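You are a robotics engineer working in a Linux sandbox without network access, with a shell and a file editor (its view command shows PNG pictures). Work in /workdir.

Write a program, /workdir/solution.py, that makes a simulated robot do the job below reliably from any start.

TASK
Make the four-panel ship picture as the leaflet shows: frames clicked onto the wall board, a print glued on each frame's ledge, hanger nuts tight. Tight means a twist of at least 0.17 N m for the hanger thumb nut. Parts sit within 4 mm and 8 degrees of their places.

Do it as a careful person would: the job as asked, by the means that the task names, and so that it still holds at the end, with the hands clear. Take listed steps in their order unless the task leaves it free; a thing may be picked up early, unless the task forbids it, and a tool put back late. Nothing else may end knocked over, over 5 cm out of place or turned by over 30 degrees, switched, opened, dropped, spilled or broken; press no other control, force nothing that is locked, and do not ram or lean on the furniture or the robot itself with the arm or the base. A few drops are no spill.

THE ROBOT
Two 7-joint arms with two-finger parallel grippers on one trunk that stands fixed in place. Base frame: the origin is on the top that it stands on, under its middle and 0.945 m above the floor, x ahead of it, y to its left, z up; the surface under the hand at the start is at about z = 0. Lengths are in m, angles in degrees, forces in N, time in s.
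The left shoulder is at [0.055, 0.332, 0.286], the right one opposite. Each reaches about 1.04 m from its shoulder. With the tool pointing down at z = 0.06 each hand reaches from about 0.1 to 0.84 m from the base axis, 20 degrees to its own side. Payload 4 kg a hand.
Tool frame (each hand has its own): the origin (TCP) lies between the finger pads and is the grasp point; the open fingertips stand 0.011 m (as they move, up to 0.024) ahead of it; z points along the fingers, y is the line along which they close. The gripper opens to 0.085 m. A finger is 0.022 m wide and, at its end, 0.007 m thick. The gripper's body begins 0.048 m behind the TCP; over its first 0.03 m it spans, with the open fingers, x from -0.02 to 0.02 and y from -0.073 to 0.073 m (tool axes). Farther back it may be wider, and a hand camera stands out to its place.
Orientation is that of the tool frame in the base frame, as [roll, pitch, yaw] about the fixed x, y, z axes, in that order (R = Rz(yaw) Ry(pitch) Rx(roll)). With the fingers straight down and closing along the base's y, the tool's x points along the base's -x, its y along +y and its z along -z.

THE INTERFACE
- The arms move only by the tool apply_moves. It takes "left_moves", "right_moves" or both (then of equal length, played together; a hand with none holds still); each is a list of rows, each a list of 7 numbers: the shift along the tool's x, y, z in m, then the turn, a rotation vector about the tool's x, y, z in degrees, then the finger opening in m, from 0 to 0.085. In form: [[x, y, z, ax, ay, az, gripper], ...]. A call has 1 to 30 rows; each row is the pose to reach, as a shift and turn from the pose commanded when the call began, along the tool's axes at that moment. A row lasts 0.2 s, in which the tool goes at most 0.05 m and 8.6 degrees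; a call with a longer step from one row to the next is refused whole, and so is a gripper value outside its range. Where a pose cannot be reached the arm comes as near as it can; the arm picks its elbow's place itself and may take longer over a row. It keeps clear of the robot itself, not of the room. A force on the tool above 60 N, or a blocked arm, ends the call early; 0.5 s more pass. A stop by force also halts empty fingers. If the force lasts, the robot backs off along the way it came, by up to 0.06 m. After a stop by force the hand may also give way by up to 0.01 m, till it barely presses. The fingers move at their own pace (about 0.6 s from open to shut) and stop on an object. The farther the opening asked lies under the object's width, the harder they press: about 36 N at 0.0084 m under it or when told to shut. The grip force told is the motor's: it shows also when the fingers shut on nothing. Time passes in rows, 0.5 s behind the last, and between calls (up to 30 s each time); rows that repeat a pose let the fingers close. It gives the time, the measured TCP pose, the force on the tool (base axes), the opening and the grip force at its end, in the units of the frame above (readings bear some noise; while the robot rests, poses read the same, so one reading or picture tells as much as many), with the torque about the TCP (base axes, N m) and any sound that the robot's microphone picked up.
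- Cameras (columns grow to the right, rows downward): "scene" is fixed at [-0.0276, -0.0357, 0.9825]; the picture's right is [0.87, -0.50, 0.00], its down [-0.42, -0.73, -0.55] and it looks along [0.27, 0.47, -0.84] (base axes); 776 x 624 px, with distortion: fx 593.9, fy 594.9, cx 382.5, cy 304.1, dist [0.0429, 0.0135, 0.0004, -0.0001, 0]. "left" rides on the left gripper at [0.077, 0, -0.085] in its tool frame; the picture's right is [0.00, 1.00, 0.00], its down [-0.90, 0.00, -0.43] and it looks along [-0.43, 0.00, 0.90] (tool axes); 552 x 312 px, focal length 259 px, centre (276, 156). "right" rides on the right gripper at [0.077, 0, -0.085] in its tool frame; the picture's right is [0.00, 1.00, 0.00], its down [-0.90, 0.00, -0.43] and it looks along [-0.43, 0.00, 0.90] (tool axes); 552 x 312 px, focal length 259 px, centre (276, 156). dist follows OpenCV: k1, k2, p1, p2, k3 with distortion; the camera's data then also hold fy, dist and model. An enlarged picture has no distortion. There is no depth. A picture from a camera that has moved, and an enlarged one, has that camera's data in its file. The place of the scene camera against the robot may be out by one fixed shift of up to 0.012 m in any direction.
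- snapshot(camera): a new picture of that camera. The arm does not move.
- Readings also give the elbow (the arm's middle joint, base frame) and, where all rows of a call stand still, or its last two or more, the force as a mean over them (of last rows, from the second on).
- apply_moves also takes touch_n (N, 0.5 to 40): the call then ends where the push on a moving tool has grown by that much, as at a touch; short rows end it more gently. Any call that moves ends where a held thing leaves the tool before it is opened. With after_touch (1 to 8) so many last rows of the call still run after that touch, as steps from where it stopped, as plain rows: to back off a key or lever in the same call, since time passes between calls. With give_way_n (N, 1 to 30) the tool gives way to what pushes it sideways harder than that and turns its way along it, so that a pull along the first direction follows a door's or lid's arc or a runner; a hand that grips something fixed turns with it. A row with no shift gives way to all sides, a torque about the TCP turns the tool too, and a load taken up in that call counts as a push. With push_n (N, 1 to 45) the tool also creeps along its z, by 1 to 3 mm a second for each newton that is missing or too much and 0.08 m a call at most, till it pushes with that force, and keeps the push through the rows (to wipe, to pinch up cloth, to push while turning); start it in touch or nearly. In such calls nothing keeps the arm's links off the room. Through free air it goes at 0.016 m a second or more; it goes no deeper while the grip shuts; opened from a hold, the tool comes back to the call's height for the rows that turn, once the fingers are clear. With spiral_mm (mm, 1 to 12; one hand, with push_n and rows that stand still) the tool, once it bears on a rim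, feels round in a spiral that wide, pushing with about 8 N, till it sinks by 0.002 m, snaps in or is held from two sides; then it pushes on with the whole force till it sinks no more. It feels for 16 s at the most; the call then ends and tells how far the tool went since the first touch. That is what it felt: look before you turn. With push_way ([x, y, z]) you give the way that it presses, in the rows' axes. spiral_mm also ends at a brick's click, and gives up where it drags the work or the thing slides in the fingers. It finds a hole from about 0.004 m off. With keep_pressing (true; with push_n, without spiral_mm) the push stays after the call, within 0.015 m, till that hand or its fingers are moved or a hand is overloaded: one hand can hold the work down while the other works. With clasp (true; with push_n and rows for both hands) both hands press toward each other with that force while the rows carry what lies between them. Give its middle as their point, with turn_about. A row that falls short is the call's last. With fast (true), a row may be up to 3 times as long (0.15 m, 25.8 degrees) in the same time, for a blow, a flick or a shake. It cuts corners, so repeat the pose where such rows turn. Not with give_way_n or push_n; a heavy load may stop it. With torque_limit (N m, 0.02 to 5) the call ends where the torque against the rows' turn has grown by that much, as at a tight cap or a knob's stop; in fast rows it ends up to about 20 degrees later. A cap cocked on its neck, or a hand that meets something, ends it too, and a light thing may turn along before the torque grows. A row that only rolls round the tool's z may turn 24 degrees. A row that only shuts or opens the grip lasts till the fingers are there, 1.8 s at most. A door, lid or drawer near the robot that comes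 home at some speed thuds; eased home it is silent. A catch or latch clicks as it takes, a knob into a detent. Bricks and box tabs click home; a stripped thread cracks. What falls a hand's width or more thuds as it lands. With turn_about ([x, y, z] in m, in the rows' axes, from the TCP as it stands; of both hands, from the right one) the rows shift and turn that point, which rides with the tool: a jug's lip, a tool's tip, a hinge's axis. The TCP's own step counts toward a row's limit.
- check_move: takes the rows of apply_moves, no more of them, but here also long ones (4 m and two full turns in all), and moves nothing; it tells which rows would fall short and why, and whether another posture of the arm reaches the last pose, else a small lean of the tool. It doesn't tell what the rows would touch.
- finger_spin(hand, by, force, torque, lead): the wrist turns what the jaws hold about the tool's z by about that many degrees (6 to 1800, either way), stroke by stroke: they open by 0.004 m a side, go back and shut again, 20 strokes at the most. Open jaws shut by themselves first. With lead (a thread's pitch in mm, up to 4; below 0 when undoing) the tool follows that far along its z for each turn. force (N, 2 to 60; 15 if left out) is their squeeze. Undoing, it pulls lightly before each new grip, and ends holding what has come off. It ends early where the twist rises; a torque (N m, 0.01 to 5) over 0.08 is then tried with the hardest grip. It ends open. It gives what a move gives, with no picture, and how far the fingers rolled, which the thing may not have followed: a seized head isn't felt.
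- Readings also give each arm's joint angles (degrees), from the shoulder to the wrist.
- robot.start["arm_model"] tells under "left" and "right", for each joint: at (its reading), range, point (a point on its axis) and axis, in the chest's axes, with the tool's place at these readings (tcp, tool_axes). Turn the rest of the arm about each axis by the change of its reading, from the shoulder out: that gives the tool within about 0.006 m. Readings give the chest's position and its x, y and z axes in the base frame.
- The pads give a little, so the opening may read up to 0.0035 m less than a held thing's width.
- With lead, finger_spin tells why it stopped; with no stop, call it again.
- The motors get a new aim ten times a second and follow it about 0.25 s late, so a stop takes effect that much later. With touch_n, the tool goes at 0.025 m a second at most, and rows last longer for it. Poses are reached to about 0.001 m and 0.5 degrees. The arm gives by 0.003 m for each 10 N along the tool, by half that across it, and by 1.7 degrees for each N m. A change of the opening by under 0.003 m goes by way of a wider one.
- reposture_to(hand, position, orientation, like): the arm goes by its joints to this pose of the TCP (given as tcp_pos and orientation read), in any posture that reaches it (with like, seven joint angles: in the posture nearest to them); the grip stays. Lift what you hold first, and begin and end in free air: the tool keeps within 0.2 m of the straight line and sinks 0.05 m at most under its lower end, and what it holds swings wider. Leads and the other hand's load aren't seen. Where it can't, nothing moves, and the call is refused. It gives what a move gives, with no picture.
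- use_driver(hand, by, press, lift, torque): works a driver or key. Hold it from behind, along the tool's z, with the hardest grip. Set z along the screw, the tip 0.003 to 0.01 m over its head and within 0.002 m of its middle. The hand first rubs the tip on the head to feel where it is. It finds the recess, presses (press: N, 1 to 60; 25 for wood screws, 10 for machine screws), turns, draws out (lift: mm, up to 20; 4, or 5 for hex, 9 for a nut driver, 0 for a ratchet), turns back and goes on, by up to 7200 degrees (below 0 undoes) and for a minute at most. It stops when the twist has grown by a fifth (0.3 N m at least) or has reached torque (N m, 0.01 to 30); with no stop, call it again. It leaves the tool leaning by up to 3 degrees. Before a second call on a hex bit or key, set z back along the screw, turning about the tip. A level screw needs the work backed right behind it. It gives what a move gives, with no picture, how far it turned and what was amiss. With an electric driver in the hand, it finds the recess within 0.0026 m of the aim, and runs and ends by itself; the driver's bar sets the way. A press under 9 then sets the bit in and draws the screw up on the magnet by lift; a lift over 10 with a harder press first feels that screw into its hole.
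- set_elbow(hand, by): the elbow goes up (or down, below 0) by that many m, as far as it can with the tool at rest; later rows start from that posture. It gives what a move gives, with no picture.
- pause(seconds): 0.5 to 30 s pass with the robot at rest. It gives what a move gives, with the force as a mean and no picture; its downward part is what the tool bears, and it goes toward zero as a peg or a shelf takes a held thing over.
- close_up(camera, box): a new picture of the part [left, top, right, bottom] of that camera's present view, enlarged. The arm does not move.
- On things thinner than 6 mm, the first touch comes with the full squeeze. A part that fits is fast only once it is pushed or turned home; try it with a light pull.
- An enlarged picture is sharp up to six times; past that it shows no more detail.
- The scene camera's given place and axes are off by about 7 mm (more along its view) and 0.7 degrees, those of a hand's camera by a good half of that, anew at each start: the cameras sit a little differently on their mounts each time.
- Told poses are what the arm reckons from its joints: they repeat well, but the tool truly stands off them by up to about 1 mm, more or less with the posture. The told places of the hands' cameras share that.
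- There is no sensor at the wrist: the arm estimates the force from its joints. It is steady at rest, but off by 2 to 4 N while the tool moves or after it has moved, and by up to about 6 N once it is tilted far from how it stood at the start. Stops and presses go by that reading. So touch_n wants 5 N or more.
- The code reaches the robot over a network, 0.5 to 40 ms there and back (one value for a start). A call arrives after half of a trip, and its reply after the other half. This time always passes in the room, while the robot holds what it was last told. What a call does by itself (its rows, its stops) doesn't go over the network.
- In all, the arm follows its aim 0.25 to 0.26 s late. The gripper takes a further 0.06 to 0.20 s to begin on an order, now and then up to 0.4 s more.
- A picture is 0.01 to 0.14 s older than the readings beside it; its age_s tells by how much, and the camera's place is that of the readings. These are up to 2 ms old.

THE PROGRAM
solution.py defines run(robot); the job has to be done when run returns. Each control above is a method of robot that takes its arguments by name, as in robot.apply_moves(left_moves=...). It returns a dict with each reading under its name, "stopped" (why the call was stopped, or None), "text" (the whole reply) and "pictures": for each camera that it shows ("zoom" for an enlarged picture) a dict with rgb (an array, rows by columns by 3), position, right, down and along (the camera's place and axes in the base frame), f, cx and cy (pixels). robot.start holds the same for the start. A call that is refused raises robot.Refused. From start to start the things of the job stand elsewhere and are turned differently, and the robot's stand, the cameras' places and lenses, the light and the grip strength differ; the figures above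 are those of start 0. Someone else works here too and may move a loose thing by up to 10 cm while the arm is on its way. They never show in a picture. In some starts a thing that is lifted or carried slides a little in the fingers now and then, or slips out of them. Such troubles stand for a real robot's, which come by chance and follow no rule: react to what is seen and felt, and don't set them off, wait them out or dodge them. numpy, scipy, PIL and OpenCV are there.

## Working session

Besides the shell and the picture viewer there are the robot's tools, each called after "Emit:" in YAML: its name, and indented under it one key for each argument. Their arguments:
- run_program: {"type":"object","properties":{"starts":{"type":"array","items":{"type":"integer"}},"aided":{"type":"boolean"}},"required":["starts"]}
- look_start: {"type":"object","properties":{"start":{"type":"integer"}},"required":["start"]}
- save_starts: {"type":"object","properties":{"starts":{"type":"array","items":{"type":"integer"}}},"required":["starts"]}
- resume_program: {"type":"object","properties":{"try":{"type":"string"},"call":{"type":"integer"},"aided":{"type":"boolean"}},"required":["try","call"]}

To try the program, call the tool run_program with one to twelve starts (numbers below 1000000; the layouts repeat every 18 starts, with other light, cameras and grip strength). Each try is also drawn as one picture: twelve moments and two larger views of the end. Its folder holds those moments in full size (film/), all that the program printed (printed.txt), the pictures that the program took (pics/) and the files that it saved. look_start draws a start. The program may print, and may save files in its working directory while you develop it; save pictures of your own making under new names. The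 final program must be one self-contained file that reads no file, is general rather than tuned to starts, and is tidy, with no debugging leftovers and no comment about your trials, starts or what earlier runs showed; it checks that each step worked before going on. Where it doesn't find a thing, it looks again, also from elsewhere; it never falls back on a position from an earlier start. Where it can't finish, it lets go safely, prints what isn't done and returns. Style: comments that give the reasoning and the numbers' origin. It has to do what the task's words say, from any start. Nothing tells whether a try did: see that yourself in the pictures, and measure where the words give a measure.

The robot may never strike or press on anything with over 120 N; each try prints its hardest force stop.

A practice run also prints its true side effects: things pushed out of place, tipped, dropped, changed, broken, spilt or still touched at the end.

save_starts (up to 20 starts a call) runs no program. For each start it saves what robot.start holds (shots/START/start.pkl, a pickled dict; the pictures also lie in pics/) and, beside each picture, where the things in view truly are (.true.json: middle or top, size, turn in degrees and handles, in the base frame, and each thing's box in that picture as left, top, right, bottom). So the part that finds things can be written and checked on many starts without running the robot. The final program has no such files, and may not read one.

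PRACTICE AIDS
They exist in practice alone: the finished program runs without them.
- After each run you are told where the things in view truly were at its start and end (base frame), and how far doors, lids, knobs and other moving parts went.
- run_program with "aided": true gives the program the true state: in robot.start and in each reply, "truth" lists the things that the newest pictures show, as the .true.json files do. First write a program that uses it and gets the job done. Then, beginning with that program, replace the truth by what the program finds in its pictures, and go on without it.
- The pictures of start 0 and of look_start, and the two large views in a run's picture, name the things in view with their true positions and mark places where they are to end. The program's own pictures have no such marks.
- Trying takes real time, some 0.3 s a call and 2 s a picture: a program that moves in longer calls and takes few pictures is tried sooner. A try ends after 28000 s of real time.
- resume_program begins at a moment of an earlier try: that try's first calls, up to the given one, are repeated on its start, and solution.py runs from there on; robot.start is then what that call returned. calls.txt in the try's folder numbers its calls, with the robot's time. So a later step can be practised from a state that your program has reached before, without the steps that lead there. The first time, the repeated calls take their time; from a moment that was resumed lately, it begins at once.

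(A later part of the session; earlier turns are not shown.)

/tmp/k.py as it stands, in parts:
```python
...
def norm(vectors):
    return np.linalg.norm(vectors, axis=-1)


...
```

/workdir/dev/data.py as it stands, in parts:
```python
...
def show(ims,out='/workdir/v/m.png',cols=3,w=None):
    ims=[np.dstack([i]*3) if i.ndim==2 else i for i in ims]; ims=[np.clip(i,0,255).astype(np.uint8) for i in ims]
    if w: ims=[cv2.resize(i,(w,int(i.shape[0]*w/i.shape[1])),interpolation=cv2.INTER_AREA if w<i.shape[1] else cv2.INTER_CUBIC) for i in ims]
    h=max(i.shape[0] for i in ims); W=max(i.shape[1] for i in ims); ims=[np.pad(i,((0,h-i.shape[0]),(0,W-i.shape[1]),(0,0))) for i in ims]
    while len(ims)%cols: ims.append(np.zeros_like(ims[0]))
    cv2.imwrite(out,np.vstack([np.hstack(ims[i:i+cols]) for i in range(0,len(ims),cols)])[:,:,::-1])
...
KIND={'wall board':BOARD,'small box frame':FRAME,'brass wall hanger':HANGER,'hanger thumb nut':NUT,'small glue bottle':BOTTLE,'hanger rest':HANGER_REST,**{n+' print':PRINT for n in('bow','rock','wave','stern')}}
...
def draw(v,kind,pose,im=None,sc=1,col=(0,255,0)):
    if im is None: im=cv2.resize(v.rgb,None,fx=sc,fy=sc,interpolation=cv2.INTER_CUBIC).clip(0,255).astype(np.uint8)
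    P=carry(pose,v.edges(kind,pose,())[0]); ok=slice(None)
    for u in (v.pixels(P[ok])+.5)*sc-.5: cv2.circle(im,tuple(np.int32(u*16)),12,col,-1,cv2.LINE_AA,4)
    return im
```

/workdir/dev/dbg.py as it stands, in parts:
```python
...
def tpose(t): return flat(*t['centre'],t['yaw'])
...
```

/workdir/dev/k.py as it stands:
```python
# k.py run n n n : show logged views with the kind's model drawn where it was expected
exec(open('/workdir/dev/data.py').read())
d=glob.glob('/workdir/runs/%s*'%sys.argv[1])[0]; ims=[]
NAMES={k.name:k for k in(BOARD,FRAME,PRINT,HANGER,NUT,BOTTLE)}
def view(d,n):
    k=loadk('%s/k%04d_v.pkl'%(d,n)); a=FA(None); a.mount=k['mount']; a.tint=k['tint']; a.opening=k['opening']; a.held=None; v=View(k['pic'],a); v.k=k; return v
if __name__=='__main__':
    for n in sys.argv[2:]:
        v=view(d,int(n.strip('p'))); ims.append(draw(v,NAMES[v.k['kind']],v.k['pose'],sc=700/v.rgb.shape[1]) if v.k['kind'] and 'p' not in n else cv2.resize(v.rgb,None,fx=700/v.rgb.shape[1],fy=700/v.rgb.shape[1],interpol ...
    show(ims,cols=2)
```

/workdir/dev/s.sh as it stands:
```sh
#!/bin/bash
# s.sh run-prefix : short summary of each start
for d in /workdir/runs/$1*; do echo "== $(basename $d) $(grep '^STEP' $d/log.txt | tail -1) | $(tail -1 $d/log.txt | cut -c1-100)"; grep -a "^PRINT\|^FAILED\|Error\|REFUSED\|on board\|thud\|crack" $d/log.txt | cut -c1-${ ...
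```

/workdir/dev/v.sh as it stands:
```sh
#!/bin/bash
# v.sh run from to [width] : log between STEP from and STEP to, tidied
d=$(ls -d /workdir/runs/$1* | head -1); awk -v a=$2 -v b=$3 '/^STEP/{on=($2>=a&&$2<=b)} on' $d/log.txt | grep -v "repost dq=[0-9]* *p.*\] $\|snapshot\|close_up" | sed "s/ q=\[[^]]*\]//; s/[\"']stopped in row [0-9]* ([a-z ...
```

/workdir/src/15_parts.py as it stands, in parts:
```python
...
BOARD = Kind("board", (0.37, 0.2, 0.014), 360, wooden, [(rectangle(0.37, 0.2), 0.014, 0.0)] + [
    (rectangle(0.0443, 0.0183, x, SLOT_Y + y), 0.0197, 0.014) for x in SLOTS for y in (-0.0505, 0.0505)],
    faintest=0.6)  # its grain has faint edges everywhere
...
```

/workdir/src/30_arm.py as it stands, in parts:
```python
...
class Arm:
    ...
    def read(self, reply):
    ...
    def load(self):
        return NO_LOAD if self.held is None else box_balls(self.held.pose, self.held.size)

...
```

Emit:
run_program:
  starts: [54,55,56,57,59,60]
  aided: true

```text
start 54: the program ran to its end; ended at 647 s after 311 calls; force stops 0; side effects: none; picture: runs/034_start54/film.png
truly, at the start (base frame, m): wall board middle [0.318, 0.5, 0.015], turned -90.0 degrees; rock print middle [0.482, 0.13, 0.021], turned -92.0 degrees; bow print middle [0.318, 0.135, 0.021], turned -92.0 degrees; stern print middle [0.479, 0.04, 0.021], turned -92.0 degrees; wave print middle [0.315, 0.045, 0.021], turned -92.0 degrees; brass wall hanger middle [0.132, 0.565, 0.002], turned 54.0 degrees; brass wall hanger middle [0.17, 0.741, 0.002], turned -70.0 degrees; small box frame middle [0.228, 0.851, 0.011], turned -123.0 degrees; small box frame middle [0.378, 0.996, 0.011], turned -2.0 degrees; small box frame middle [0.495, 0.797, 0.011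], turned -86.0 degrees; small box frame middle [0.504, 0.951, 0.011], turned 4.0 degrees; hanger thumb nut middle [0.134, 0.235, 0.007], turned -34.0 degrees; hanger thumb nut middle [0.186, 0.298, 0.007], turned 174.0 degrees; print rest middle [0.398, 0.087, 0.009], turned -92.0 degrees; small glue bottle middle [0.381, 0.228, 0.063], turned -95.0 degrees; fourth turn button middle [0.336, -0.137, 0.026], turned to 0.0 degrees (shut 0.0, open 110.0)
truly, at the end (base frame, m): wall board middle [0.337, 0.274, 0.015], turned -93.0 degrees; rock print middle [0.478, 0.047, 0.021], turned -92.0 degrees; bow print middle [0.315, 0.056, 0.021], turned -95.0 degrees; stern print middle [0.473, -0.043, 0.021], turned -93.0 degrees; wave print middle [0.309, -0.033, 0.021], turned -94.0 degrees; brass wall hanger middle [0.132, 0.565, 0.002], turned 54.0 degrees; brass wall hanger middle [0.17, 0.741, 0.002], turned -70.0 degrees; small box frame middle [0.326, 0.409, 0.025], turned -93.0 degrees; small box frame middle [0.346, 0.221, 0.032], turned 82.0 degrees; small box frame middle [0.321, 0.32, 0.025], turned -93.0 degrees; small box frame middle [0.312, 0.142, 0.025], turned 87.0 degrees; hanger thumb nut middle [0.134, 0.235, 0.007], turned -34.0 degrees; hanger thumb nut middle [0.186, 0.298, 0.007], turned 174.0 degrees; hanger rest middle [0.32, 0.732, 0.005], turned 0.0 degrees
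truly, parts that move: fourth turn button turns from 0 (shut) to 110 (open) degrees: 0 at the start, 0 to 0 on the way, 0 at the end; fifth turn button turns from 0 (shut) to 110 (open) degrees: 0 at the start, 0 to 0 on the way, 0 at the end; third turn button turns from 0 (shut) to 110 (open) degrees: 0 at the start, 0 to 0 on the way, 0 at the end; sixth turn button turns from 0 (shut) to 110 (open) degrees: 0 at the start, 0 to 0 on the way, 0 at the end; second turn button turns from 0 (shut) to 110 (open) degrees: 0 at the start, 0 to 0 on the way, 0 at the end

start 55: the program ran to its end; ended at 317 s after 131 calls; force stops 0; side effects: none; picture: runs/034_start55/film.png
truly, at the start (base frame, m): wall board middle [0.309, 0.459, 0.015], turned -89.0 degrees; rock print middle [0.395, 0.125, 0.021], turned -93.0 degrees; bow print middle [0.231, 0.133, 0.021], turned -93.0 degrees; stern print middle [0.39, 0.035, 0.021], turned -93.0 degrees; wave print middle [0.226, 0.044, 0.021], turned -93.0 degrees; brass wall hanger middle [0.069, 0.732, 0.002], turned 105.0 degrees; brass wall hanger middle [0.347, 0.691, 0.012], turned 125.0 degrees; small box frame middle [0.28, 0.767, 0.011], turned -88.0 degrees; small box frame middle [0.182, 0.932, 0.011], turned -27.0 degrees; small box frame middle [0.494, 0.778, 0.011], turned -88.0 degrees; small box frame middle [0.497, 0.914, 0.011], turned -100.0 degrees; hanger thumb nut middle [0.239, 0.216, 0.007], turned -174.0 degrees; hanger thumb nut middle [0.136, 0.243, 0.007], turned -21.0 degrees; print rest middle [0.31, 0.084, 0.009], turned -93.0 degrees; small glue bottle middle [0.375, 0.217, 0.063], turned -88.0 degrees; hanger rest middle [0.32, 0.682, 0.005], turned 0.0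 degrees
truly, at the end (base frame, m): wall board middle [0.309, 0.459, 0.015], turned -89.0 degrees; rock print middle [0.395, 0.125, 0.021], turned -93.0 degrees; bow print middle [0.231, 0.133, 0.021], turned -93.0 degrees; stern print middle [0.39, 0.035, 0.021], turned -93.0 degrees; wave print middle [0.226, 0.044, 0.021], turned -93.0 degrees; brass wall hanger middle [0.069, 0.732, 0.002], turned 105.0 degrees; brass wall hanger middle [0.347, 0.691, 0.012], turned 125.0 degrees; small box frame middle [0.289, 0.592, 0.025], turned -89.0 degrees; small box frame middle [0.139, 0.584, 0.011], turned -180.0 degrees; small box frame middle [0.291, 0.503, 0.025], turned 91.0 degrees; small box frame middle [0.497, 0.914, 0.011], turned -100.0 degrees; hanger thumb nut middle [0.239, 0.216, 0.007], turned -174.0 degrees; hanger thumb nut middle [0.136, 0.243, 0.007], turned -21.0 degrees; hanger rest middle [0.32, 0.682, 0.005], turned 0.0 degrees; ship picture leaflet middle [0.534, 0.44, 0.133], turned -93.0 degrees
truly, parts that move: sixth turn button turns from 0 (shut) to 110 (open) degrees: 0 at the start, 0 to 0 on the way, 0 at the end; third turn button turns from 0 (shut) to 110 (open) degrees: 0 at the start, 0 to 0 on the way, 0 at the end; fourth turn button turns from 0 (shut) to 110 (open) degrees: 0 at the start, 0 to 0 on the way, 0 at the end; fifth turn button turns from 0 (shut) to 110 (open) degrees: 0 at the start, 0 to 0 on the way, 0 at the end

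start 56: the program ran to its end; ended at 319 s after 132 calls; force stops 0; side effects: none; picture: runs/034_start56/film.png
truly, at the start (base frame, m): wall board middle [0.32, 0.504, 0.015], turned -90.0 degrees; rock print middle [0.418, 0.19, 0.021], turned -90.0 degrees; bow print middle [0.254, 0.189, 0.021], turned -90.0 degrees; stern print middle [0.419, 0.1, 0.021], turned -90.0 degrees; wave print middle [0.255, 0.099, 0.021], turned -90.0 degrees; brass wall hanger middle [0.149, 0.482, 0.002], turned -67.0 degrees; brass wall hanger middle [0.096, 0.55, 0.002], turned 156.0 degrees; small box frame middle [0.279, 0.84, 0.011], turned -86.0 degrees; small box frame middle [0.354, 1.006, 0.011], turned 179.0 degrees; small box frame middle [0.509, 0.813, 0.011], turned -116.0 degrees; small box frame middle [0.499, 0.992, 0.011], turned 136.0 degrees; hanger thumb nut middle [0.153, 0.398, 0.007], turned 135.0 degrees; hanger thumb nut middle [0.141, 0.035, 0.007], turned -109.0 degrees; print rest middle [0.336, 0.144, 0.009], turned -90.0 degrees; fourth turn button middle [0.336, -0.137, 0.026], turned to 0.0 degrees (shut 0.0, open 110.0); small glue bottle middle [0.375, 0.277, 0.063], turned -73.0 degrees
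truly, at the end (base frame, m): wall board middle [0.32, 0.505, 0.015], turned -90.0 degrees; rock print middle [0.418, 0.19, 0.021], turned -90.0 degrees; bow print middle [0.254, 0.189, 0.021], turned -90.0 degrees; stern print middle [0.419, 0.1, 0.021], turned -90.0 degrees; wave print middle [0.255, 0.099, 0.021], turned -90.0 degrees; brass wall hanger middle [0.149, 0.482, 0.002], turned -67.0 degrees; brass wall hanger middle [0.096, 0.55, 0.002], turned 156.0 degrees; small box frame middle [0.302, 0.638, 0.025], turned -90.0 degrees; small box frame middle [0.303, 0.44, 0.03], turned -91.0 degrees; small box frame middle [0.302, 0.549, 0.025], turned -90.0 degrees; small box frame middle [0.499, 0.992, 0.011], turned 136.0 degrees; hanger thumb nut middle [0.153, 0.398, 0.007], turned 135.0 degrees; hanger thumb nut middle [0.141, 0.035, 0.007], turned -109.0 degrees; small glue bottle middle [0.375, 0.277, 0.063], turned -73.0 degrees; ship picture leaflet middle [0.535, 0.499, 0.133], turned -90.0 degrees; hanger rest middle [0.32, 0.732, 0.005], turned 0.0 degrees
truly, parts that move: fourth turn button turns from 0 (shut) to 110 (open) degrees: 0 at the start, 0 to 0 on the way, 0 at the end; second turn button turns from 0 (shut) to 110 (open) degrees: 0 at the start, 0 to 0 on the way, 0 at the end; sixth turn button turns from 0 (shut) to 110 (open) degrees: 0 at the start, 0 to 0 on the way, 0 at the end

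start 57: the program ran to its end; ended at 605 s after 327 calls; force stops 0; side effects: none; picture: runs/034_start57/film.png
truly, at the start (base frame, m): wall board middle [0.318, 0.5, 0.015], turned -90.0 degrees; rock print middle [0.457, 0.175, 0.021], turned -90.0 degrees; bow print middle [0.293, 0.175, 0.021], turned -90.0 degrees; stern print middle [0.457, 0.085, 0.021], turned -90.0 degrees; wave print middle [0.293, 0.085, 0.021], turned -90.0 degrees; brass wall hanger middle [0.165, 0.423, 0.002], turned 51.0 degrees; brass wall hanger middle [0.104, 0.593, 0.002], turned 149.0 degrees; small box frame middle [0.264, 0.807, 0.011], turned -87.0 degrees; small box frame middle [0.306, 0.961, 0.011], turned 26.0 degrees; small box frame middle [0.507, 0.838, 0.011], turned -86.0 degrees; small box frame middle [0.488, 1.007, 0.011], turned 15.0 degrees; hanger thumb nut middle [0.34, -0.017, 0.007], turned 88.0 degrees; hanger thumb nut middle [0.427, 0.263, 0.007], turned 22.0 degrees; print rest middle [0.375, 0.13, 0.009], turned -90.0 degrees; fourth turn button middle [0.336, -0.137, 0.026], turned to 0.0 degrees (shut 0.0, open 110.0); fifth turn button middle [0.415, -0.137, 0.026], turned to 0.0 degrees (shut 0.0, open 110.0)
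truly, at the end (base frame, m): wall board middle [0.32, 0.497, 0.015], turned -90.0 degrees; rock print middle [0.221, 0.795, 0.003], turned 90.0 degrees; bow print middle [0.293, 0.175, 0.021], turned -90.0 degrees; stern print middle [0.457, 0.085, 0.021], turned -90.0 degrees; wave print middle [0.293, 0.085, 0.021], turned -90.0 degrees; brass wall hanger middle [0.165, 0.423, 0.002], turned 51.0 degrees; brass wall hanger middle [0.104, 0.593, 0.002], turned 149.0 degrees; small box frame middle [0.301, 0.631, 0.025], turned -90.0 degrees; small box frame middle [0.302, 0.453, 0.025], turned 90.0 degrees; small box frame middle [0.302, 0.542, 0.025], turned -90.0 degrees; small box frame middle [0.303, 0.364, 0.025], turned 90.0 degrees; hanger thumb nut middle [0.34, -0.017, 0.007], turned 88.0 degrees; hanger thumb nut middle [0.427, 0.263, 0.007], turned 22.0 degrees; hanger rest middle [0.32, 0.732, 0.005], turned 0.0 degrees; ship picture leaflet middle [0.539, 0.515, 0.133], turned -89.0 degrees
truly, parts that move: fourth turn button turns from 0 (shut) to 110 (open) degrees: 0 at the start, 0 to 0 on the way, 0 at the end; fifth turn button turns from 0 (shut) to 110 (open) degrees: 0 at the start, 0 to 0 on the way, 0 at the end; second turn button turns from 0 (shut) to 110 (open) degrees: 0 at the start, 0 to 0 on the way, 0 at the end; first turn button turns from 0 (shut) to 110 (open) degrees: 0 at the start, 0 to 0 on the way, 0 at the end; sixth turn button turns from 0 (shut) to 110 (open) degrees: 0 at the start, 0 to 0 on the way, 0 at the end; third turn button turns from 0 (shut) to 110 (open) degrees: 0 at the start, 0 to 0 on the way, 0 at the end

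start 59: the program ran to its end; ended at 352 s after 167 calls; force stops 0; side effects: none; picture: runs/034_start59/film.png
truly, at the start (base frame, m): wall board middle [0.318, 0.5, 0.015], turned -90.0 degrees; rock print middle [0.414, 0.189, 0.021], turned -90.0 degrees; bow print middle [0.25, 0.189, 0.021], turned -90.0 degrees; stern print middle [0.414, 0.099, 0.021], turned -90.0 degrees; wave print middle [0.25, 0.099, 0.021], turned -90.0 degrees; brass wall hanger middle [0.317, 0.858, 0.002], turned 71.0 degrees; brass wall hanger middle [0.104, 0.662, 0.002], turned 129.0 degrees; small box frame middle [0.198, 0.834, 0.011], turned -90.0 degrees; small box frame middle [0.239, 1.005, 0.011], turned 81.0 degrees; small box frame middle [0.49, 0.823, 0.011], turned -113.0 degrees; small box frame middle [0.442, 0.982, 0.011], turned 136.0 degrees; hanger thumb nut middle [0.453, 0.004, 0.007], turned 114.0 degrees; hanger thumb nut middle [0.17, 0.345, 0.007], turned -127.0 degrees; ship picture leaflet middle [0.538, 0.507, 0.133], turned -91.0 degrees; small glue bottle middle [0.394, 0.279, 0.063], turned -90.0 degrees; print rest middle [0.332, 0.144, 0.009], turned -90.0 degrees
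truly, at the end (base frame, m): wall board middle [0.318, 0.5, 0.015], turned -90.0 degrees; rock print middle [0.414, 0.189, 0.021], turned -90.0 degrees; bow print middle [0.25, 0.189, 0.021], turned -90.0 degrees; stern print middle [0.414, 0.099, 0.021], turned -90.0 degrees; wave print middle [0.25, 0.099, 0.021], turned -90.0 degrees; brass wall hanger middle [0.317, 0.858, 0.002], turned 71.0 degrees; brass wall hanger middle [0.104, 0.662, 0.002], turned 129.0 degrees; small box frame middle [0.3, 0.633, 0.025], turned -90.0 degrees; small box frame middle [0.159, 0.781, 0.011], turned 0.0 degrees; small box frame middle [0.3, 0.544, 0.025], turned -90.0 degrees; small box frame middle [0.442, 0.982, 0.011], turned 136.0 degrees; hanger thumb nut middle [0.453, 0.004, 0.007], turned 114.0 degrees; hanger thumb nut middle [0.17, 0.345, 0.007], turned -127.0 degrees; hanger rest middle [0.32, 0.732, 0.005], turned 0.0 degrees
truly, parts that move: first turn button turns from 0 (shut) to 110 (open) degrees: 0 at the start, 0 to 0 on the way, 0 at the end; fourth turn button turns from 0 (shut) to 110 (open) degrees: 0 at the start, 0 to 0 on the way, 0 at the end; fifth turn button turns from 0 (shut) to 110 (open) degrees: 0 at the start, 0 to 0 on the way, 0 at the end

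start 60: the program ran to its end; ended at 1454 s after 954 calls; force stops 0; side effects: none; picture: runs/034_start60/film.png
truly, at the start (base frame, m): wall board middle [0.18, 0.545, 0.015], turned -180.0 degrees; rock print middle [0.34, 0.162, 0.021], turned -95.0 degrees; bow print middle [0.176, 0.176, 0.021], turned -95.0 degrees; stern print middle [0.332, 0.072, 0.021], turned -95.0 degrees; wave print middle [0.169, 0.086, 0.021], turned -95.0 degrees; brass wall hanger middle [0.176, 0.692, 0.012], turned 99.0 degrees; brass wall hanger middle [0.238, 0.786, 0.002], turned -102.0 degrees; small box frame middle [0.097, 0.794, 0.011], turned -92.0 degrees; small box frame middle [0.182, 0.967, 0.011], turned -173.0 degrees; small box frame middle [0.438, 0.826, 0.011], turned -84.0 degrees; small box frame middle [0.326, 0.986, 0.011], turned 154.0 degrees; hanger thumb nut middle [0.209, 0.382, 0.007], turned 50.0 degrees; hanger thumb nut middle [0.259, 0.295, 0.007], turned -168.0 degrees; ship picture leaflet middle [0.486, 0.466, 0.133], turned -88.0 degrees; fifth turn button middle [0.365, -0.137, 0.026], turned to 0.0 degrees (shut 0.0, open 110.0); fourth turn button middle [0.286, -0.137, 0.026], turned to 0.0 degrees (shut 0.0, open 110.0)
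truly, at the end (base frame, m): wall board middle [0.177, 0.545, 0.015], turned 180.0 degrees; rock print middle [0.311, 0.563, 0.034], turned -179.0 degrees; bow print middle [0.221, 0.563, 0.034], turned -180.0 degrees; stern print middle [0.133, 0.562, 0.035], turned -180.0 degrees; wave print middle [0.043, 0.562, 0.034], turned 180.0 degrees; brass wall hanger middle [0.297, 0.45, 0.016], turned 180.0 degrees; brass wall hanger middle [0.057, 0.451, 0.016], turned -180.0 degrees; small box frame middle [0.311, 0.562, 0.025], turned 180.0 degrees; small box frame middle [0.133, 0.563, 0.025], turned 0.0 degrees; small box frame middle [0.222, 0.562, 0.025], turned 180.0 degrees; small box frame middle [0.044, 0.563, 0.025], turned 0.0 degrees; hanger thumb nut middle [0.297, 0.454, 0.025], turned 35.0 degrees; hanger thumb nut middle [0.057, 0.455, 0.027], turned 42.0 degrees; hanger rest middle [0.243, 0.71, 0.005], turned 11.0 degrees; ship picture leaflet middle [0.486, 0.466, 0.133], turned -88.0 degrees
truly, parts that move: fifth turn button turns from 0 (shut) to 110 (open) degrees: 0 at the start, 0 to 0 on the way, 0 at the end; fourth turn button turns from 0 (shut) to 110 (open) degrees: 0 at the start, 0 to 0 on the way, 0 at the end; second turn button turns from 0 (shut) to 110 (open) degrees: 0 at the start, 0 to 0 on the way, 0 at the end; first turn button turns from 0 (shut) to 110 (open) degrees: 0 at the start, 0 to 0 on the way, 0 at the end; sixth turn button turns from 0 (shut) to 110 (open) degrees: 0 at the start, 0 to 0 on the way, 0 at the end; third turn button turns from 0 (shut) to 110 (open) degrees: 0 at the start, 0 to 0 on the way, 0 at the end
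```

```bash
cd /workdir; dev/s.sh 034 260
```

```text
== 034_start54 STEP 5 glue the ledges call 138 t 296 | END 5 21
PRINT click on frame 4: the frame is not between the fingers
PRINT glue the ledges: the nozzle missed the ledge
PRINT glue the ledges: the nozzle missed the ledge
PRINT glue the ledges: the right hand did not get the bottle
PRINT glue the ledges: the glue bottle is not where it was
PRINT glue the ledges: the glue bottle is not where it was
FAILED
    ~on board: [('box', -134, -18, 25, 0, 0), ('box', 52, 12, 32, 175, 6), ('box', -45, -18, 25, 0, 0), ('box', 133, -18, 25, -180, 0)]
== 034_start55 STEP 3 click on frame 3 call 78 t 206 | 
PRINT click on frame 3: the board is not to be found
ValueError: matmul: Input operand 0 does not have enough dimensions (has 0, gufunc core with signature (n?,k),(k,m?)->(n?,m?) requires 1)
== 034_start56 STEP 3 click on frame 3 call 79 t 213 | 
PRINT click on frame 3: the board is not to be found
ValueError: matmul: Input operand 0 does not have enough dimensions (has 0, gufunc core with signature (n?,k),(k,m?)->(n?,m?) requires 1)
== 034_start57 STEP 7 lay the rock print call 260 t 482 | 
PRINT click on frame 4: the frame is not where it was
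   REFUSED reposture_to it found no way there; nothing moved
PRINT lay the rock print: the board is not to be found
ValueError: matmul: Input operand 0 does not have enough dimensions (has 0, gufunc core with signature (n?,k),(k,m?)->(n?,m?) requires 1)
== 034_start59 STEP 3 click on frame 3 call 112 t 246 | 
PRINT click on frame 1: the frame is not where it was
PRINT click on frame 1: the frame is not where it was
PRINT click on frame 1: the frame is not where it was
PRINT click on frame 3: the board is not to be found
ValueError: matmul: Input operand 0 does not have enough dimensions (has 0, gufunc core with signature (n?,k),(k,m?)->(n?,m?) requires 1)
== 034_start60 STEP 20 tighten nut 2 call 619 t 1078 | END 20 21
PRINT tighten nut 1: the nut does not get tight
PRINT tighten nut 2: the nut is stuck 5.0 mm over the hanger
PRINT tighten nut 2: the nut is stuck 4.1 mm over the hanger
PRINT tighten nut 2: the nut is stuck 2.9 mm over the hanger
PRINT tighten nut 2: the nut is stuck 2.5 mm over the hanger
PRINT tighten nut 2: the nut is stuck 2.2 mm over the hanger
FAILED
    ~on board: [('rock', -134, -18, 34, 1, 0), ('bow', -44, -18, 34, 0, 0), ('stern', 44, -17, 35, 0, 1), ('wave', 134, -17, 34, 0, 0), ('wall', -120, 95, 16, 0, 0), ('wall', 120, 94, 16, 0, 0), ('box', -134, -17, 25, 0, 0), ('box', 44, -18, 25, -180, 0), ('bo
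```

View /workdir/runs/034_start54/film.png

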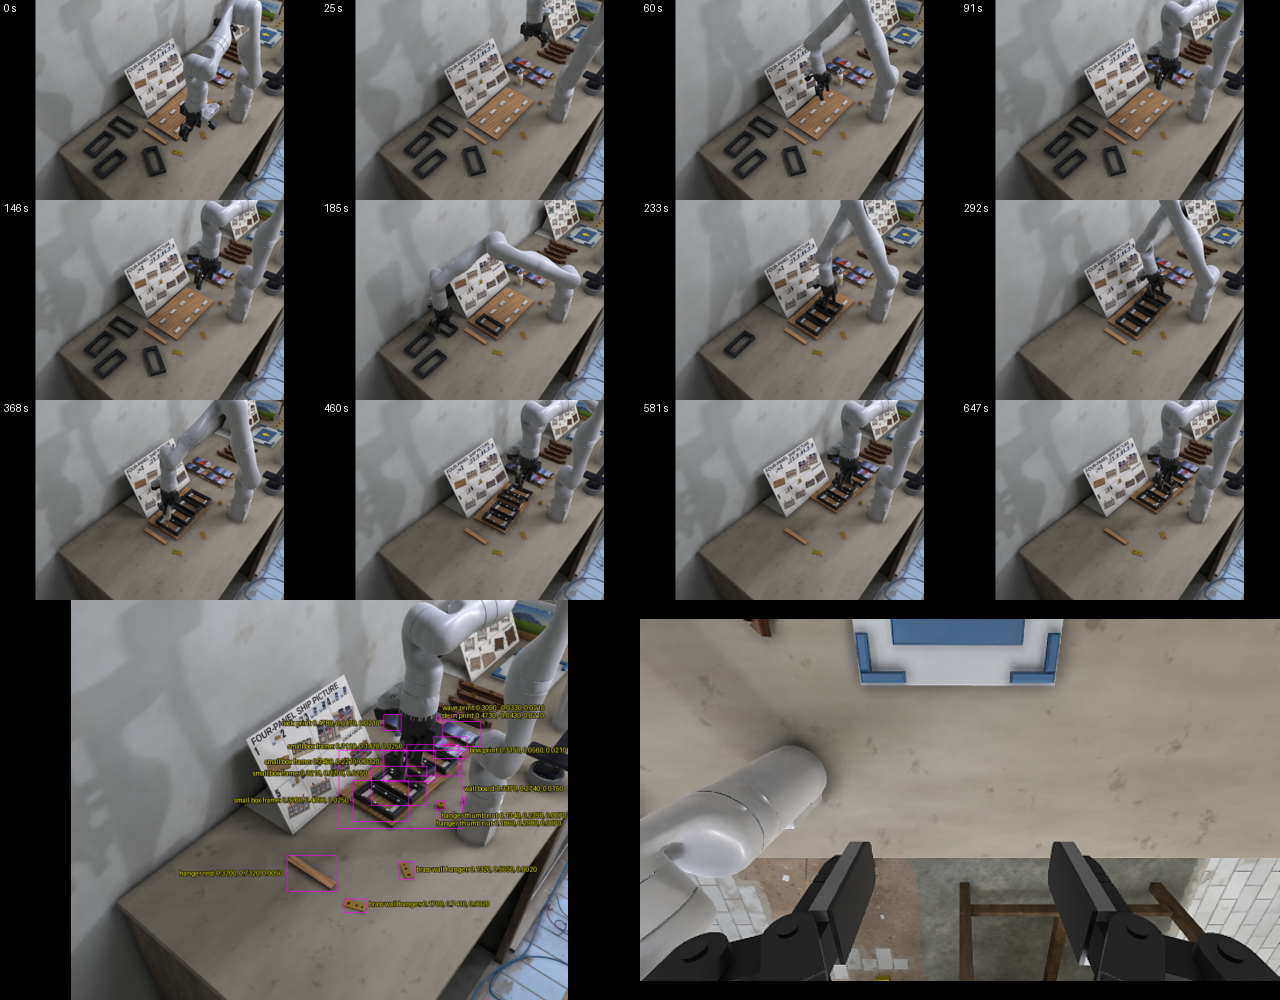

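```bash
cd /workdir; dev/v.sh 034_start54 3 3 210 | cut -c1-210; dev/v.sh 034_start54 5 5 210 | grep -n "" | sed -n '1,14p;44,90p' | cut -c1-200
```

```text
STEP 3 click on frame 3 call 79 t 200
    ~pick frame at [0.38,0.997,0.011] left cost 10 tilt 12 final True
  #80 l t=201 1r[0,0,0,0,0,0,82.0]  p=[300.5,543.6,120.1] f=[-1.1,0.4,-1.3] w=82.8 gf=0.1 
  #83 l t=209 1r[-0.2,0.4,0,0,0,0,82.0]  p=[379.4,979.8,105.9] f=[-2.1,-0.4,0.7] w=82.8 gf=0.0 
    ~pick frame n=279 share=0.73 d=[-4.2,-6.2,-5.7] r=[0.4,-0.4,-0.1] | vs truth [6.0,6.6,-5.7] yaw -0.1 tilt 1/0
  #85 l t=210 2r[-5.3,-4.6,56.9,-0.4,0.4,0.2,82.0]  p=[384.0,996.9,50.9] f=[-0.7,0,0.5] w=82.8 gf=0.1 
    ~pick frame n=279 share=0.66 d=[1.3,0.1,1.2] r=[-0.5,0.3,-0.4] | vs truth [4.7,6.6,-4.5] yaw -0.5 tilt 0/0
  #87 l t=212 8r[0,0.7,29.2,-0.1,-0.1,0.3,82.0] T6 p=[383.1,1002.5,22.8] f=[-1.5,0.6,0.9] w=82.8 gf=0.1 
  #88 l t=214 1r[0,0,0,0,0,0,0.0]  p=[383.1,1002.2,23.2] f=[-1.7,0.3,0.8] w=73.2 gf=43.6 
  #89 l t=215 2r[-12.2,0.6,-58.8,0,0,0,0.0]  p=[382.8,1002.3,83.2] f=[-2.1,0.6,-1.4] w=73.2 gf=43.6 
    ~see_board board n=193 share=0.72 d=[0.5,-0.2,0.0] r=[0,0,0.0] | vs truth [0.3,-0.8,-8.0] yaw -0.0 tilt 0/0
    ~see_board board n=190 share=0.70 d=[-0.1,0,0.0] r=[0,0,-0.0] | vs truth [0.3,-0.7,-8.0] yaw -0.0 tilt 0/0
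    ~see_load frame n=268 share=0.70 d=[-2.7,1.5,-0.5] r=[-0.1,-1.3,-0.5] | vs truth [-4.4,3.4,-6.0] yaw 0.3 tilt 1/1
    ~see_load frame n=262 share=0.59 d=[0,1.6,-2.9] r=[-5.2,0.6,0.1] | vs truth [-4.2,0.7,-8.3] yaw 0.8 tilt 5/1
    ~see_load frame n=261 share=0.54 d=[0,-1.3,-6.9] r=[1.5,-0.1,-0.0] | vs truth [-6.2,0.7,-15.1] yaw 0.8 tilt 4/1
  #95 l t=227 13r[8.5,2.9,47.2,-0.1,0,-0.5,0.0] T6 p=[298.3,451.7,54.0] f=[-0.9,1.5,0.9] w=73.2 gf=43.8 
    ~true_up ([-0.4,0,-0.2],[0.3,0.1,0.1]) -> ([-0.4,0,-0.2],[0.3,0.1,0.1])
  #96 l t=229 5r[3.7,0,17.6,0,0,0,0.0] T18 p=[298.8,452.2,44.2] f=[-1.5,2.1,1.5] w=73.2 gf=43.8 [TOUCH
  #97 l t=231 6r[0,0,0,0,0,0,0.0] {'push_n': 25,'push_way': [0.2164396139381029,0.003407909038930382,0.9762900591905601]} p=[299.0,453.0,43.5] f=[-3.3,4.4,22.4] w=73.2 gf=43.8 
  #98 l t=233 1r[0,0,0,0,0,0,78.0]  p=[299.1,453.0,43.7] f=[-1.8,1.3,0.1] w=78.8 gf=0.2 
  #99 l t=234 3r[0,0,-80.0,0,0,0,78.0]  p=[315.3,451.4,113.4] f=[-0.6,0.7,-0.3] w=78.8 gf=0.1 
1:STEP 5 glue the ledges call 138 t 296
2:    ~pick glue bottle at [0.382,0.229,0.062] right cost 22 tilt 60 final True
3:  #140 r t=302 1r[0,0,0,0,0,0,70.0]  p=[155.9,-588.4,367.6] f=[1.0,1.1,0.5] w=70.0 gf=0.1 
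4:  #143 r t=309 1r[-0.1,-0.3,0,0,0,0,70.0]  p=[400.3,162.8,100.3] f=[3.2,-1.0,-3.7] w=70.4 gf=0.0 
5:    ~pick glue bottle n=248 share=0.83 d=[2.7,-1.2,2.3] r=[-0.3,0.4,-0.0] | vs truth [0.3,-1.8,1.8] yaw -0.0 tilt 1/0
6:  #145 r t=314 20r[-0.7,-0.7,78.8,-1.0,0,0.6,70.0] T6 p=[381.0,229.0,60.0] f=[2.5,-0.7,-4.4] w=70.4 gf=0.2 
7:  #146 r t=316 1r[0,0,0,0,0,0,32.5]  p=[381.7,228.0,59.6] f=[2.2,-0.7,-4.5] w=37.6 gf=25.7 
8:  #147 r t=317 3r[52.0,0,-30.0,0,0,0,32.5]  p=[381.0,228.1,120.1] f=[2.0,-0.5,-5.8] w=37.6 gf=25.5 
9:  #150 l t=330 1r[0,0,0,0,0,0,60.0]  p=[155.4,589.3,367.7] f=[-1.4,0.7,0.4] w=59.6 gf=0.1 
10:  #152 l t=334 3r[-0.4,-0.4,79.6,-0.1,0,0.2,60.0]  p=[379.4,140.5,292.2] f=[-2.2,-1.5,-0.1] w=59.6 gf=0.1 
11:  #153 l t=337 13r[0,0,50.0,0,0,0,60.0] T8 p=[378.8,95.2,271.4] f=[-2.7,-0.7,0.1] w=59.6 gf=0.1 
12:  #154 l t=339 1r[0,0,0,0,0,0,32.5]  p=[379.5,96.1,270.9] f=[-0.9,0,0.0] w=38.0 gf=25.2 
13:  #155 r t=340 1r[0,0,0,0,0,0,70.0]  p=[380.5,53.0,252.4] f=[2.0,0,-4.2] w=70.4 gf=0.0 
14:  #156 r t=342 5r[0,0,-130.0,0,0,0,70.0]  p=[380.2,-53.0,326.0] f=[2.5,0.4,-4.5] w=70.4 gf=0.0 
44:  #191 l t=389 1r[0.4,0,-18.0,0,-0.1,0.1,32.5]  p=[301.3,570.3,162.6] f=[-1.3,1.3,-1.4] w=38.0 gf=25.8 
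45:  #192 l t=390 2r[0,53.0,0,0,0,0,32.5]  p=[302.0,517.3,162.5] f=[-1.4,1.3,-0.5] w=38.0 gf=25.4 
46:  #193 l t=392 8r[0,0,30.7,0,0,0,32.5] T5 p=[301.3,516.7,144.6] f=[-1.9,1.1,1.0] w=38.0 gf=25.3 [TOUCH
47:  #194 l t=393 1r[-0.1,-0.4,-18.0,0.1,0.3,0.1,32.5]  p=[301.2,518.0,162.6] f=[-2.3,1.0,-0.3] w=38.0 gf=25.3 
48:  #195 l t=394 3r[-45.0,-53.0,0,0,0,0,32.5]  p=[256.7,571.0,161.9] f=[-1.5,0.7,-0.6] w=38.0 gf=25.3 
49:  #196 l t=396 8r[0,0,30.5,0,0,0,32.5] T5 p=[256.8,570.8,145.1] f=[-1.6,1.5,0.0] w=38.0 gf=25.4 [TOUCH
50:  #197 l t=396 1r[-0.5,0.6,-18.0,-0.1,-0.2,0,32.5]  p=[256.2,570.3,162.8] f=[-0.2,0.4,-0.6] w=38.0 gf=25.7 
51:  #198 l t=397 2r[0,53.0,0,0,0,0,32.5]  p=[256.8,517.2,162.4] f=[-1.9,2.8,0.0] w=38.0 gf=25.8 
52:  #199 l t=399 8r[0,0,31.0,0,0,0,32.5] T5 p=[255.6,517.2,144.7] f=[-1.3,0.5,-0.7] w=38.0 gf=25.7 [TOUCH
53:  #200 l t=400 1r[0.7,0.1,-18.0,0,-0.1,0,32.5]  p=[256.7,516.9,162.6] f=[-0.9,1.4,-0.2] w=38.0 gf=25.6 
54:  #201 l t=401 2r[0,-26.5,-41.4,0,0,0,32.5]  p=[256.8,543.7,203.7] f=[-2.6,0.7,-0.8] w=38.0 gf=25.8 
55:    ~see_board board n=426 share=0.89 d=[-0.6,-0.4,0.0] r=[0,0,-0.0] | vs truth [1.3,0.3,-8.0] yaw 0.0 tilt 0/0
56:  #205 l t=404 3r[44.4,-27.3,41.0,0,0,0,32.5]  p=[345.6,482.4,161.6] f=[-1.4,0.8,0.4] w=38.0 gf=25.8 
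57:  #206 l t=406 8r[0,0,30.0,0,0,0,32.5] T5 p=[345.6,481.9,147.2] f=[-1.9,2.3,1.0] w=38.0 gf=25.1 [TOUCH
58:  #207 l t=407 1r[0.3,0,-18.0,0.1,0.1,0,32.5]  p=[346.1,481.3,164.7] f=[-1.8,1.2,-1.1] w=38.0 gf=25.6 
59:  #208 l t=408 2r[0,53.0,0,0,0,0,32.5]  p=[345.6,428.6,165.1] f=[-1.5,1.5,-0.2] w=38.0 gf=25.3 
60:  #209 l t=409 9r[0,0,33.1,0,0,0,32.5] T5 p=[345.9,428.7,146.9] f=[-1.3,1.0,0.9] w=38.0 gf=25.8 [TOUCH
61:  #210 l t=410 1r[0.1,-0.2,-18.0,-0.1,-0.1,0,32.5]  p=[345.7,428.8,164.5] f=[-0.9,1.4,-0.7] w=38.0 gf=25.9 
62:  #211 l t=411 2r[-45.0,0,0,0,0,0,32.5]  p=[301.6,429.4,164.7] f=[-1.7,1.2,-1.2] w=38.0 gf=25.5 
63:  #212 l t=413 9r[0,0,32.8,0,0,0,32.5] T5 p=[301.5,429.2,149.9] f=[-2.0,0.8,1.4] w=38.0 gf=25.5 [TOUCH
64:  #213 l t=414 1r[-0.5,0.4,-18.0,0.1,0,0,32.5]  p=[300.5,428.6,168.0] f=[-0.9,0.6,-1.5] w=38.0 gf=25.0 
65:  #214 l t=415 2r[0,-53.0,0,0,0,0,32.5]  p=[300.8,481.5,167.3] f=[-0.9,-0.1,0.3] w=38.0 gf=25.9 
66:  #215 l t=416 9r[0,0,35.8,0,0,0,32.5] T5 p=[301.2,481.3,149.6] f=[-1.6,0.1,0.3] w=38.0 gf=25.7 [TOUCH
67:  #216 l t=417 1r[-0.2,-0.5,-18.0,0.1,0,0,32.5]  p=[300.3,481.9,167.5] f=[-2.4,1.6,-0.2] w=38.0 gf=25.1 
68:  #217 l t=418 2r[-45.0,0,0,0,0,0,32.5]  p=[254.8,481.9,167.0] f=[-0.4,1.7,-0.5] w=38.0 gf=25.3 
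69:  #218 l t=420 9r[0,0,35.5,0,0,0,32.5] T5 p=[255.0,481.4,132.0] f=[-2.2,-0.2,0.5] w=38.0 gf=25.3 
70:PRINT glue the ledges: the nozzle missed the ledge
71:  #219 l t=422 4r[0,0,0,0,0,0,32.5]  p=[255.3,481.7,131.8] f=[-2.0,-0.1,0.4] w=38.0 gf=26.3 
72:  #220 r t=423 4r[0,0,0,0,0,0,70.0]  p=[156.0,-588.2,368.4] f=[1.4,0.3,0.1] w=70.4 gf=0.1 
73:  #222 r t=429 1r[0,0,0,0,0,0,70.0]  p=[156.0,-588.2,368.3] f=[1.6,0.4,0.4] w=70.4 gf=0.1 
74:  #224 r t=437 3r[0.1,0.4,79.6,0.3,-0.1,0,70.0]  p=[299.9,-88.0,380.2] f=[1.3,-1.4,-4.0] w=70.4 gf=0.2 
75:  #225 r t=440 13r[0,0,50.0,0,0,0,70.0] T8 p=[300.2,-47.2,351.8] f=[2.1,-0.4,-3.5] w=70.4 gf=0.0 
76:  #226 r t=442 1r[0,0,0,0,0,0,32.5]  p=[299.7,-47.5,351.6] f=[2.0,-0.4,-3.2] w=38.4 gf=25.9 
77:  #227 l t=443 1r[0,0,0,0,0,0,60.0]  p=[300.0,-4.8,371.5] f=[-1.8,-2.1,-0.5] w=60.0 gf=0.0 
78:  #228 l t=445 5r[0,0,-130.0,0,0,0,60.0]  p=[299.6,113.1,426.7] f=[-3.0,-1.1,-0.7] w=60.0 gf=0.1 
79:  #232 r t=465 21r[-69.4,-0.3,40.0,0,0,0,32.5] T6 p=[381.6,229.6,59.2] f=[1.3,0.1,-3.2] w=37.6 gf=22.8 [TOUCH
80:  #233 r t=466 1r[0,0,0,0,0,0,70.0]  p=[380.9,228.9,59.1] f=[1.6,-0.2,-3.2] w=70.4 gf=0.1 
81:  #234 r t=467 3r[0,0,-80.0,0,0,0,70.0]  p=[398.1,161.5,99.8] f=[2.2,-1.4,-4.5] w=70.4 gf=0.1 
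82:    ~pick glue bottle at [0.381,0.228,0.063] right cost 1 tilt 60 final True
83:  #235 r t=469 1r[0,0,0,0,0,0,70.0]  p=[397.8,161.7,99.3] f=[2.4,-1.7,-4.4] w=70.4 gf=0.2 
84:  #237 r t=470 1r[-0.1,-0.3,0,0,0,0,70.0]  p=[398.0,161.7,100.5] f=[2.2,-1.1,-4.7] w=70.4 gf=0.0 
85:    ~pick glue bottle n=248 share=0.83 d=[1.9,-0.8,2.2] r=[-0.3,0.1,0.0] | vs truth [0,-2.0,2.4] yaw -0.1 tilt 0/0
86:  #239 r t=475 20r[1.1,-0.8,77.1,1.7,0.1,-0.6,70.0] T6 p=[380.9,227.2,63.3] f=[2.9,-1.4,-3.9] w=70.4 gf=0.1 
87:  #240 r t=476 1r[0,0,0,0,0,0,32.5]  p=[381.3,226.3,63.5] f=[1.3,-1.4,-4.3] w=37.6 gf=25.5 
88:  #241 r t=478 3r[52.0,-0.3,-29.9,0,0,0,32.5]  p=[380.8,226.3,123.3] f=[2.6,-2.6,-4.8] w=37.6 gf=25.7 
89:  #244 l t=490 1r[0,0,0,0,0,0,60.0]  p=[156.0,589.2,368.2] f=[-1.9,1.2,-0.1] w=60.0 gf=0.1 
90:  #246 l t=495 3r[-0.2,-0.8,79.9,-0.1,0.2,-0.1,60.0]  p=[379.2,140.0,291.8] f=[-2.9,-0.8,0.5] w=60.0 gf=0.1 
```

```bash
cd /workdir; for r in 54 55 56 57 59 60; do echo == $r; grep -a "see_board" runs/034_start$r/log.txt | sed 's/.*n=\([0-9]*\) share=\([0-9.]*\).*truth \[\(.*\), \(.*\), .*\] yaw \([-0-9.]*\).*/n\1:\2(\3,\4,\5)/' | head -14 | tr '\n' ' '; echo; done; ls -la --time-style=full-iso runs/034_start60/log.txt runs/034_start60/solution.py runs/034_start55/log.txt | cut -c30-
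```

```text
== 54
n99:0.99(0.5,0.4,-0.1) n99:0.98(0.4,0.4,-0.1) n144:0.85(0.5,-0.1,-0.0) n142:0.81(0.5,-0.3,-0.0) n193:0.72(0.3,-0.8,-0.0) n190:0.70(0.3,-0.7,-0.0) n80:0.89(1.2,-1.8,-0.3) n81:0.89(1.3,-1.7,-0.3) n368:0.74(1.9,-1.4,0.0) n412:0.77(1.7,-0.3,0.0) n426:0.89(1.3,0.3,0.0) n383:0.22(-4.9,50.9,-5.9) 
== 55
n94:1.00(1.0,1.3,-0.3) n94:0.93(1.0,1.3,-0.2) n181:0.77(1.0,-0.6,-0.0) n181:0.79(1.0,-0.7,-0.0) n201:0.61(1.0,-1.1,-0.0) 
== 56
n80:0.97(0.2,-0.1,0.3) n80:1.00(0.1,-0.1,0.2) n124:0.83(0.2,-0.9,0.1) n124:0.84(0.2,-1.0,0.1) n143:0.58(1.0,-1.5,-0.0) 
== 57
n89:1.00(0.7,-0.1,-0.2) n88:0.99(0.6,-0.0,-0.2) n135:0.83(0.7,-0.8,-0.2) n137:0.82(0.9,-0.8,-0.2) n181:0.85(0.5,-0.5,-0.2) n181:0.75(0.6,-0.6,-0.2) n152:0.67(1.2,-0.4,-0.2) n94:0.48(0.8,-1.1,-0.0) n98:0.61(1.2,0.2,-0.5) n202:0.56(0.0,0.8,0.3) n318:0.74(0.1,2.9,0.1) n379:0.63(0.0,4.1,0.4) n396:0.67(-1.1,1.8,0.5) n100:0.47(0.6,1.5,0.8) 
== 59
n74:0.85(0.3,-0.6,-0.3) n73:0.82(0.3,-0.4,-0.3) n117:0.91(0.9,-1.4,-0.3) n117:0.94(0.9,-1.3,-0.3) n136:0.69(1.6,-1.4,-0.7) 
== 60
n91:0.95(-0.3,-1.3,0.8) n91:0.95(-0.4,-1.3,0.8) n170:0.98(-0.9,-0.2,0.7) n197:0.98(-0.7,-0.1,0.7) n220:0.83(-0.4,0.9,0.8) n220:0.94(-0.4,0.7,0.8) n112:0.96(1.3,1.3,0.6) n141:0.98(1.3,1.4,0.7) n312:0.84(-0.3,-0.6,1.0) n444:0.95(-0.5,-1.5,0.7) n721:0.75(-0.1,-1.1,0.6) n594:0.79(0.3,-0.3,0.6) n129:0.89(0.0,-1.2,0.6) n129:0.92(-0.2,-1.5,0.6) 
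86 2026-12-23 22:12:14.199614143 +0000 runs/034_start55/log.txt
68 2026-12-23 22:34:17.679669965 +0000 runs/034_start60/log.txt
59 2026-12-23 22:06:36.382258316 +0000 runs/034_start60/solution.py
```

```bash
cd /workdir; cat > dev/kt.py <<'E'
# kt.py run name n n : views with the TRUE pose of the nearest such thing drawn
exec(open('/workdir/dev/k.py').read().split("if __name__")[0])
for n in sys.argv[3:]:
    v=view(d,int(n)); c=[u for u in v.k['truth'] if sys.argv[2] in u['name']]; p=v.k['pose'] if v.k['pose'] is not None else v.tool
    u=min(c,key=lambda u:norm(u['centre']-p[:3,3])); kind=KIND[u['name']]; P=tpose(u)
    if kind is BOARD: P[2,3]=.007
    v.rgb=255*(v.rgb/255)**.7; ims.append(draw(v,kind,P,sc=760/v.rgb.shape[1]))
show(ims,cols=2)
E
python3 dev/kt.py 034_start54 frame 84 86 94; cp v/m.png v/m1.png; grep -a "#9[0-4] " runs/034_start54/log.txt | cut -c1-60;  python3 - <<'E'
import cv2,pickle,numpy as np
im=cv2.imread('/workdir/v/m1.png'); k=pickle.load(open('/workdir/runs/034_start54/k0093_v.pkl','rb')); a=cv2.imdecode(k['pic']['png'],1)[:,:,::-1]
a=cv2.resize(a,(760,im.shape[0]//2),interpolation=cv2.INTER_CUBIC); im[im.shape[0]//2:,760:]=255*(a/255)**.7; cv2.imwrite('/workdir/v/m.png',im)
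E
```

```text
  #90 l t=220 repost dq=0  p=[417.7, 798.0, 220.4] f=[-2.1, 
  #91 l t=223 repost dq=1  p=[299.9, 454.3, 102.0] f=[-1.2, 
  #92 snapshot left
  #93 snapshot left
  #94 snapshot left
```

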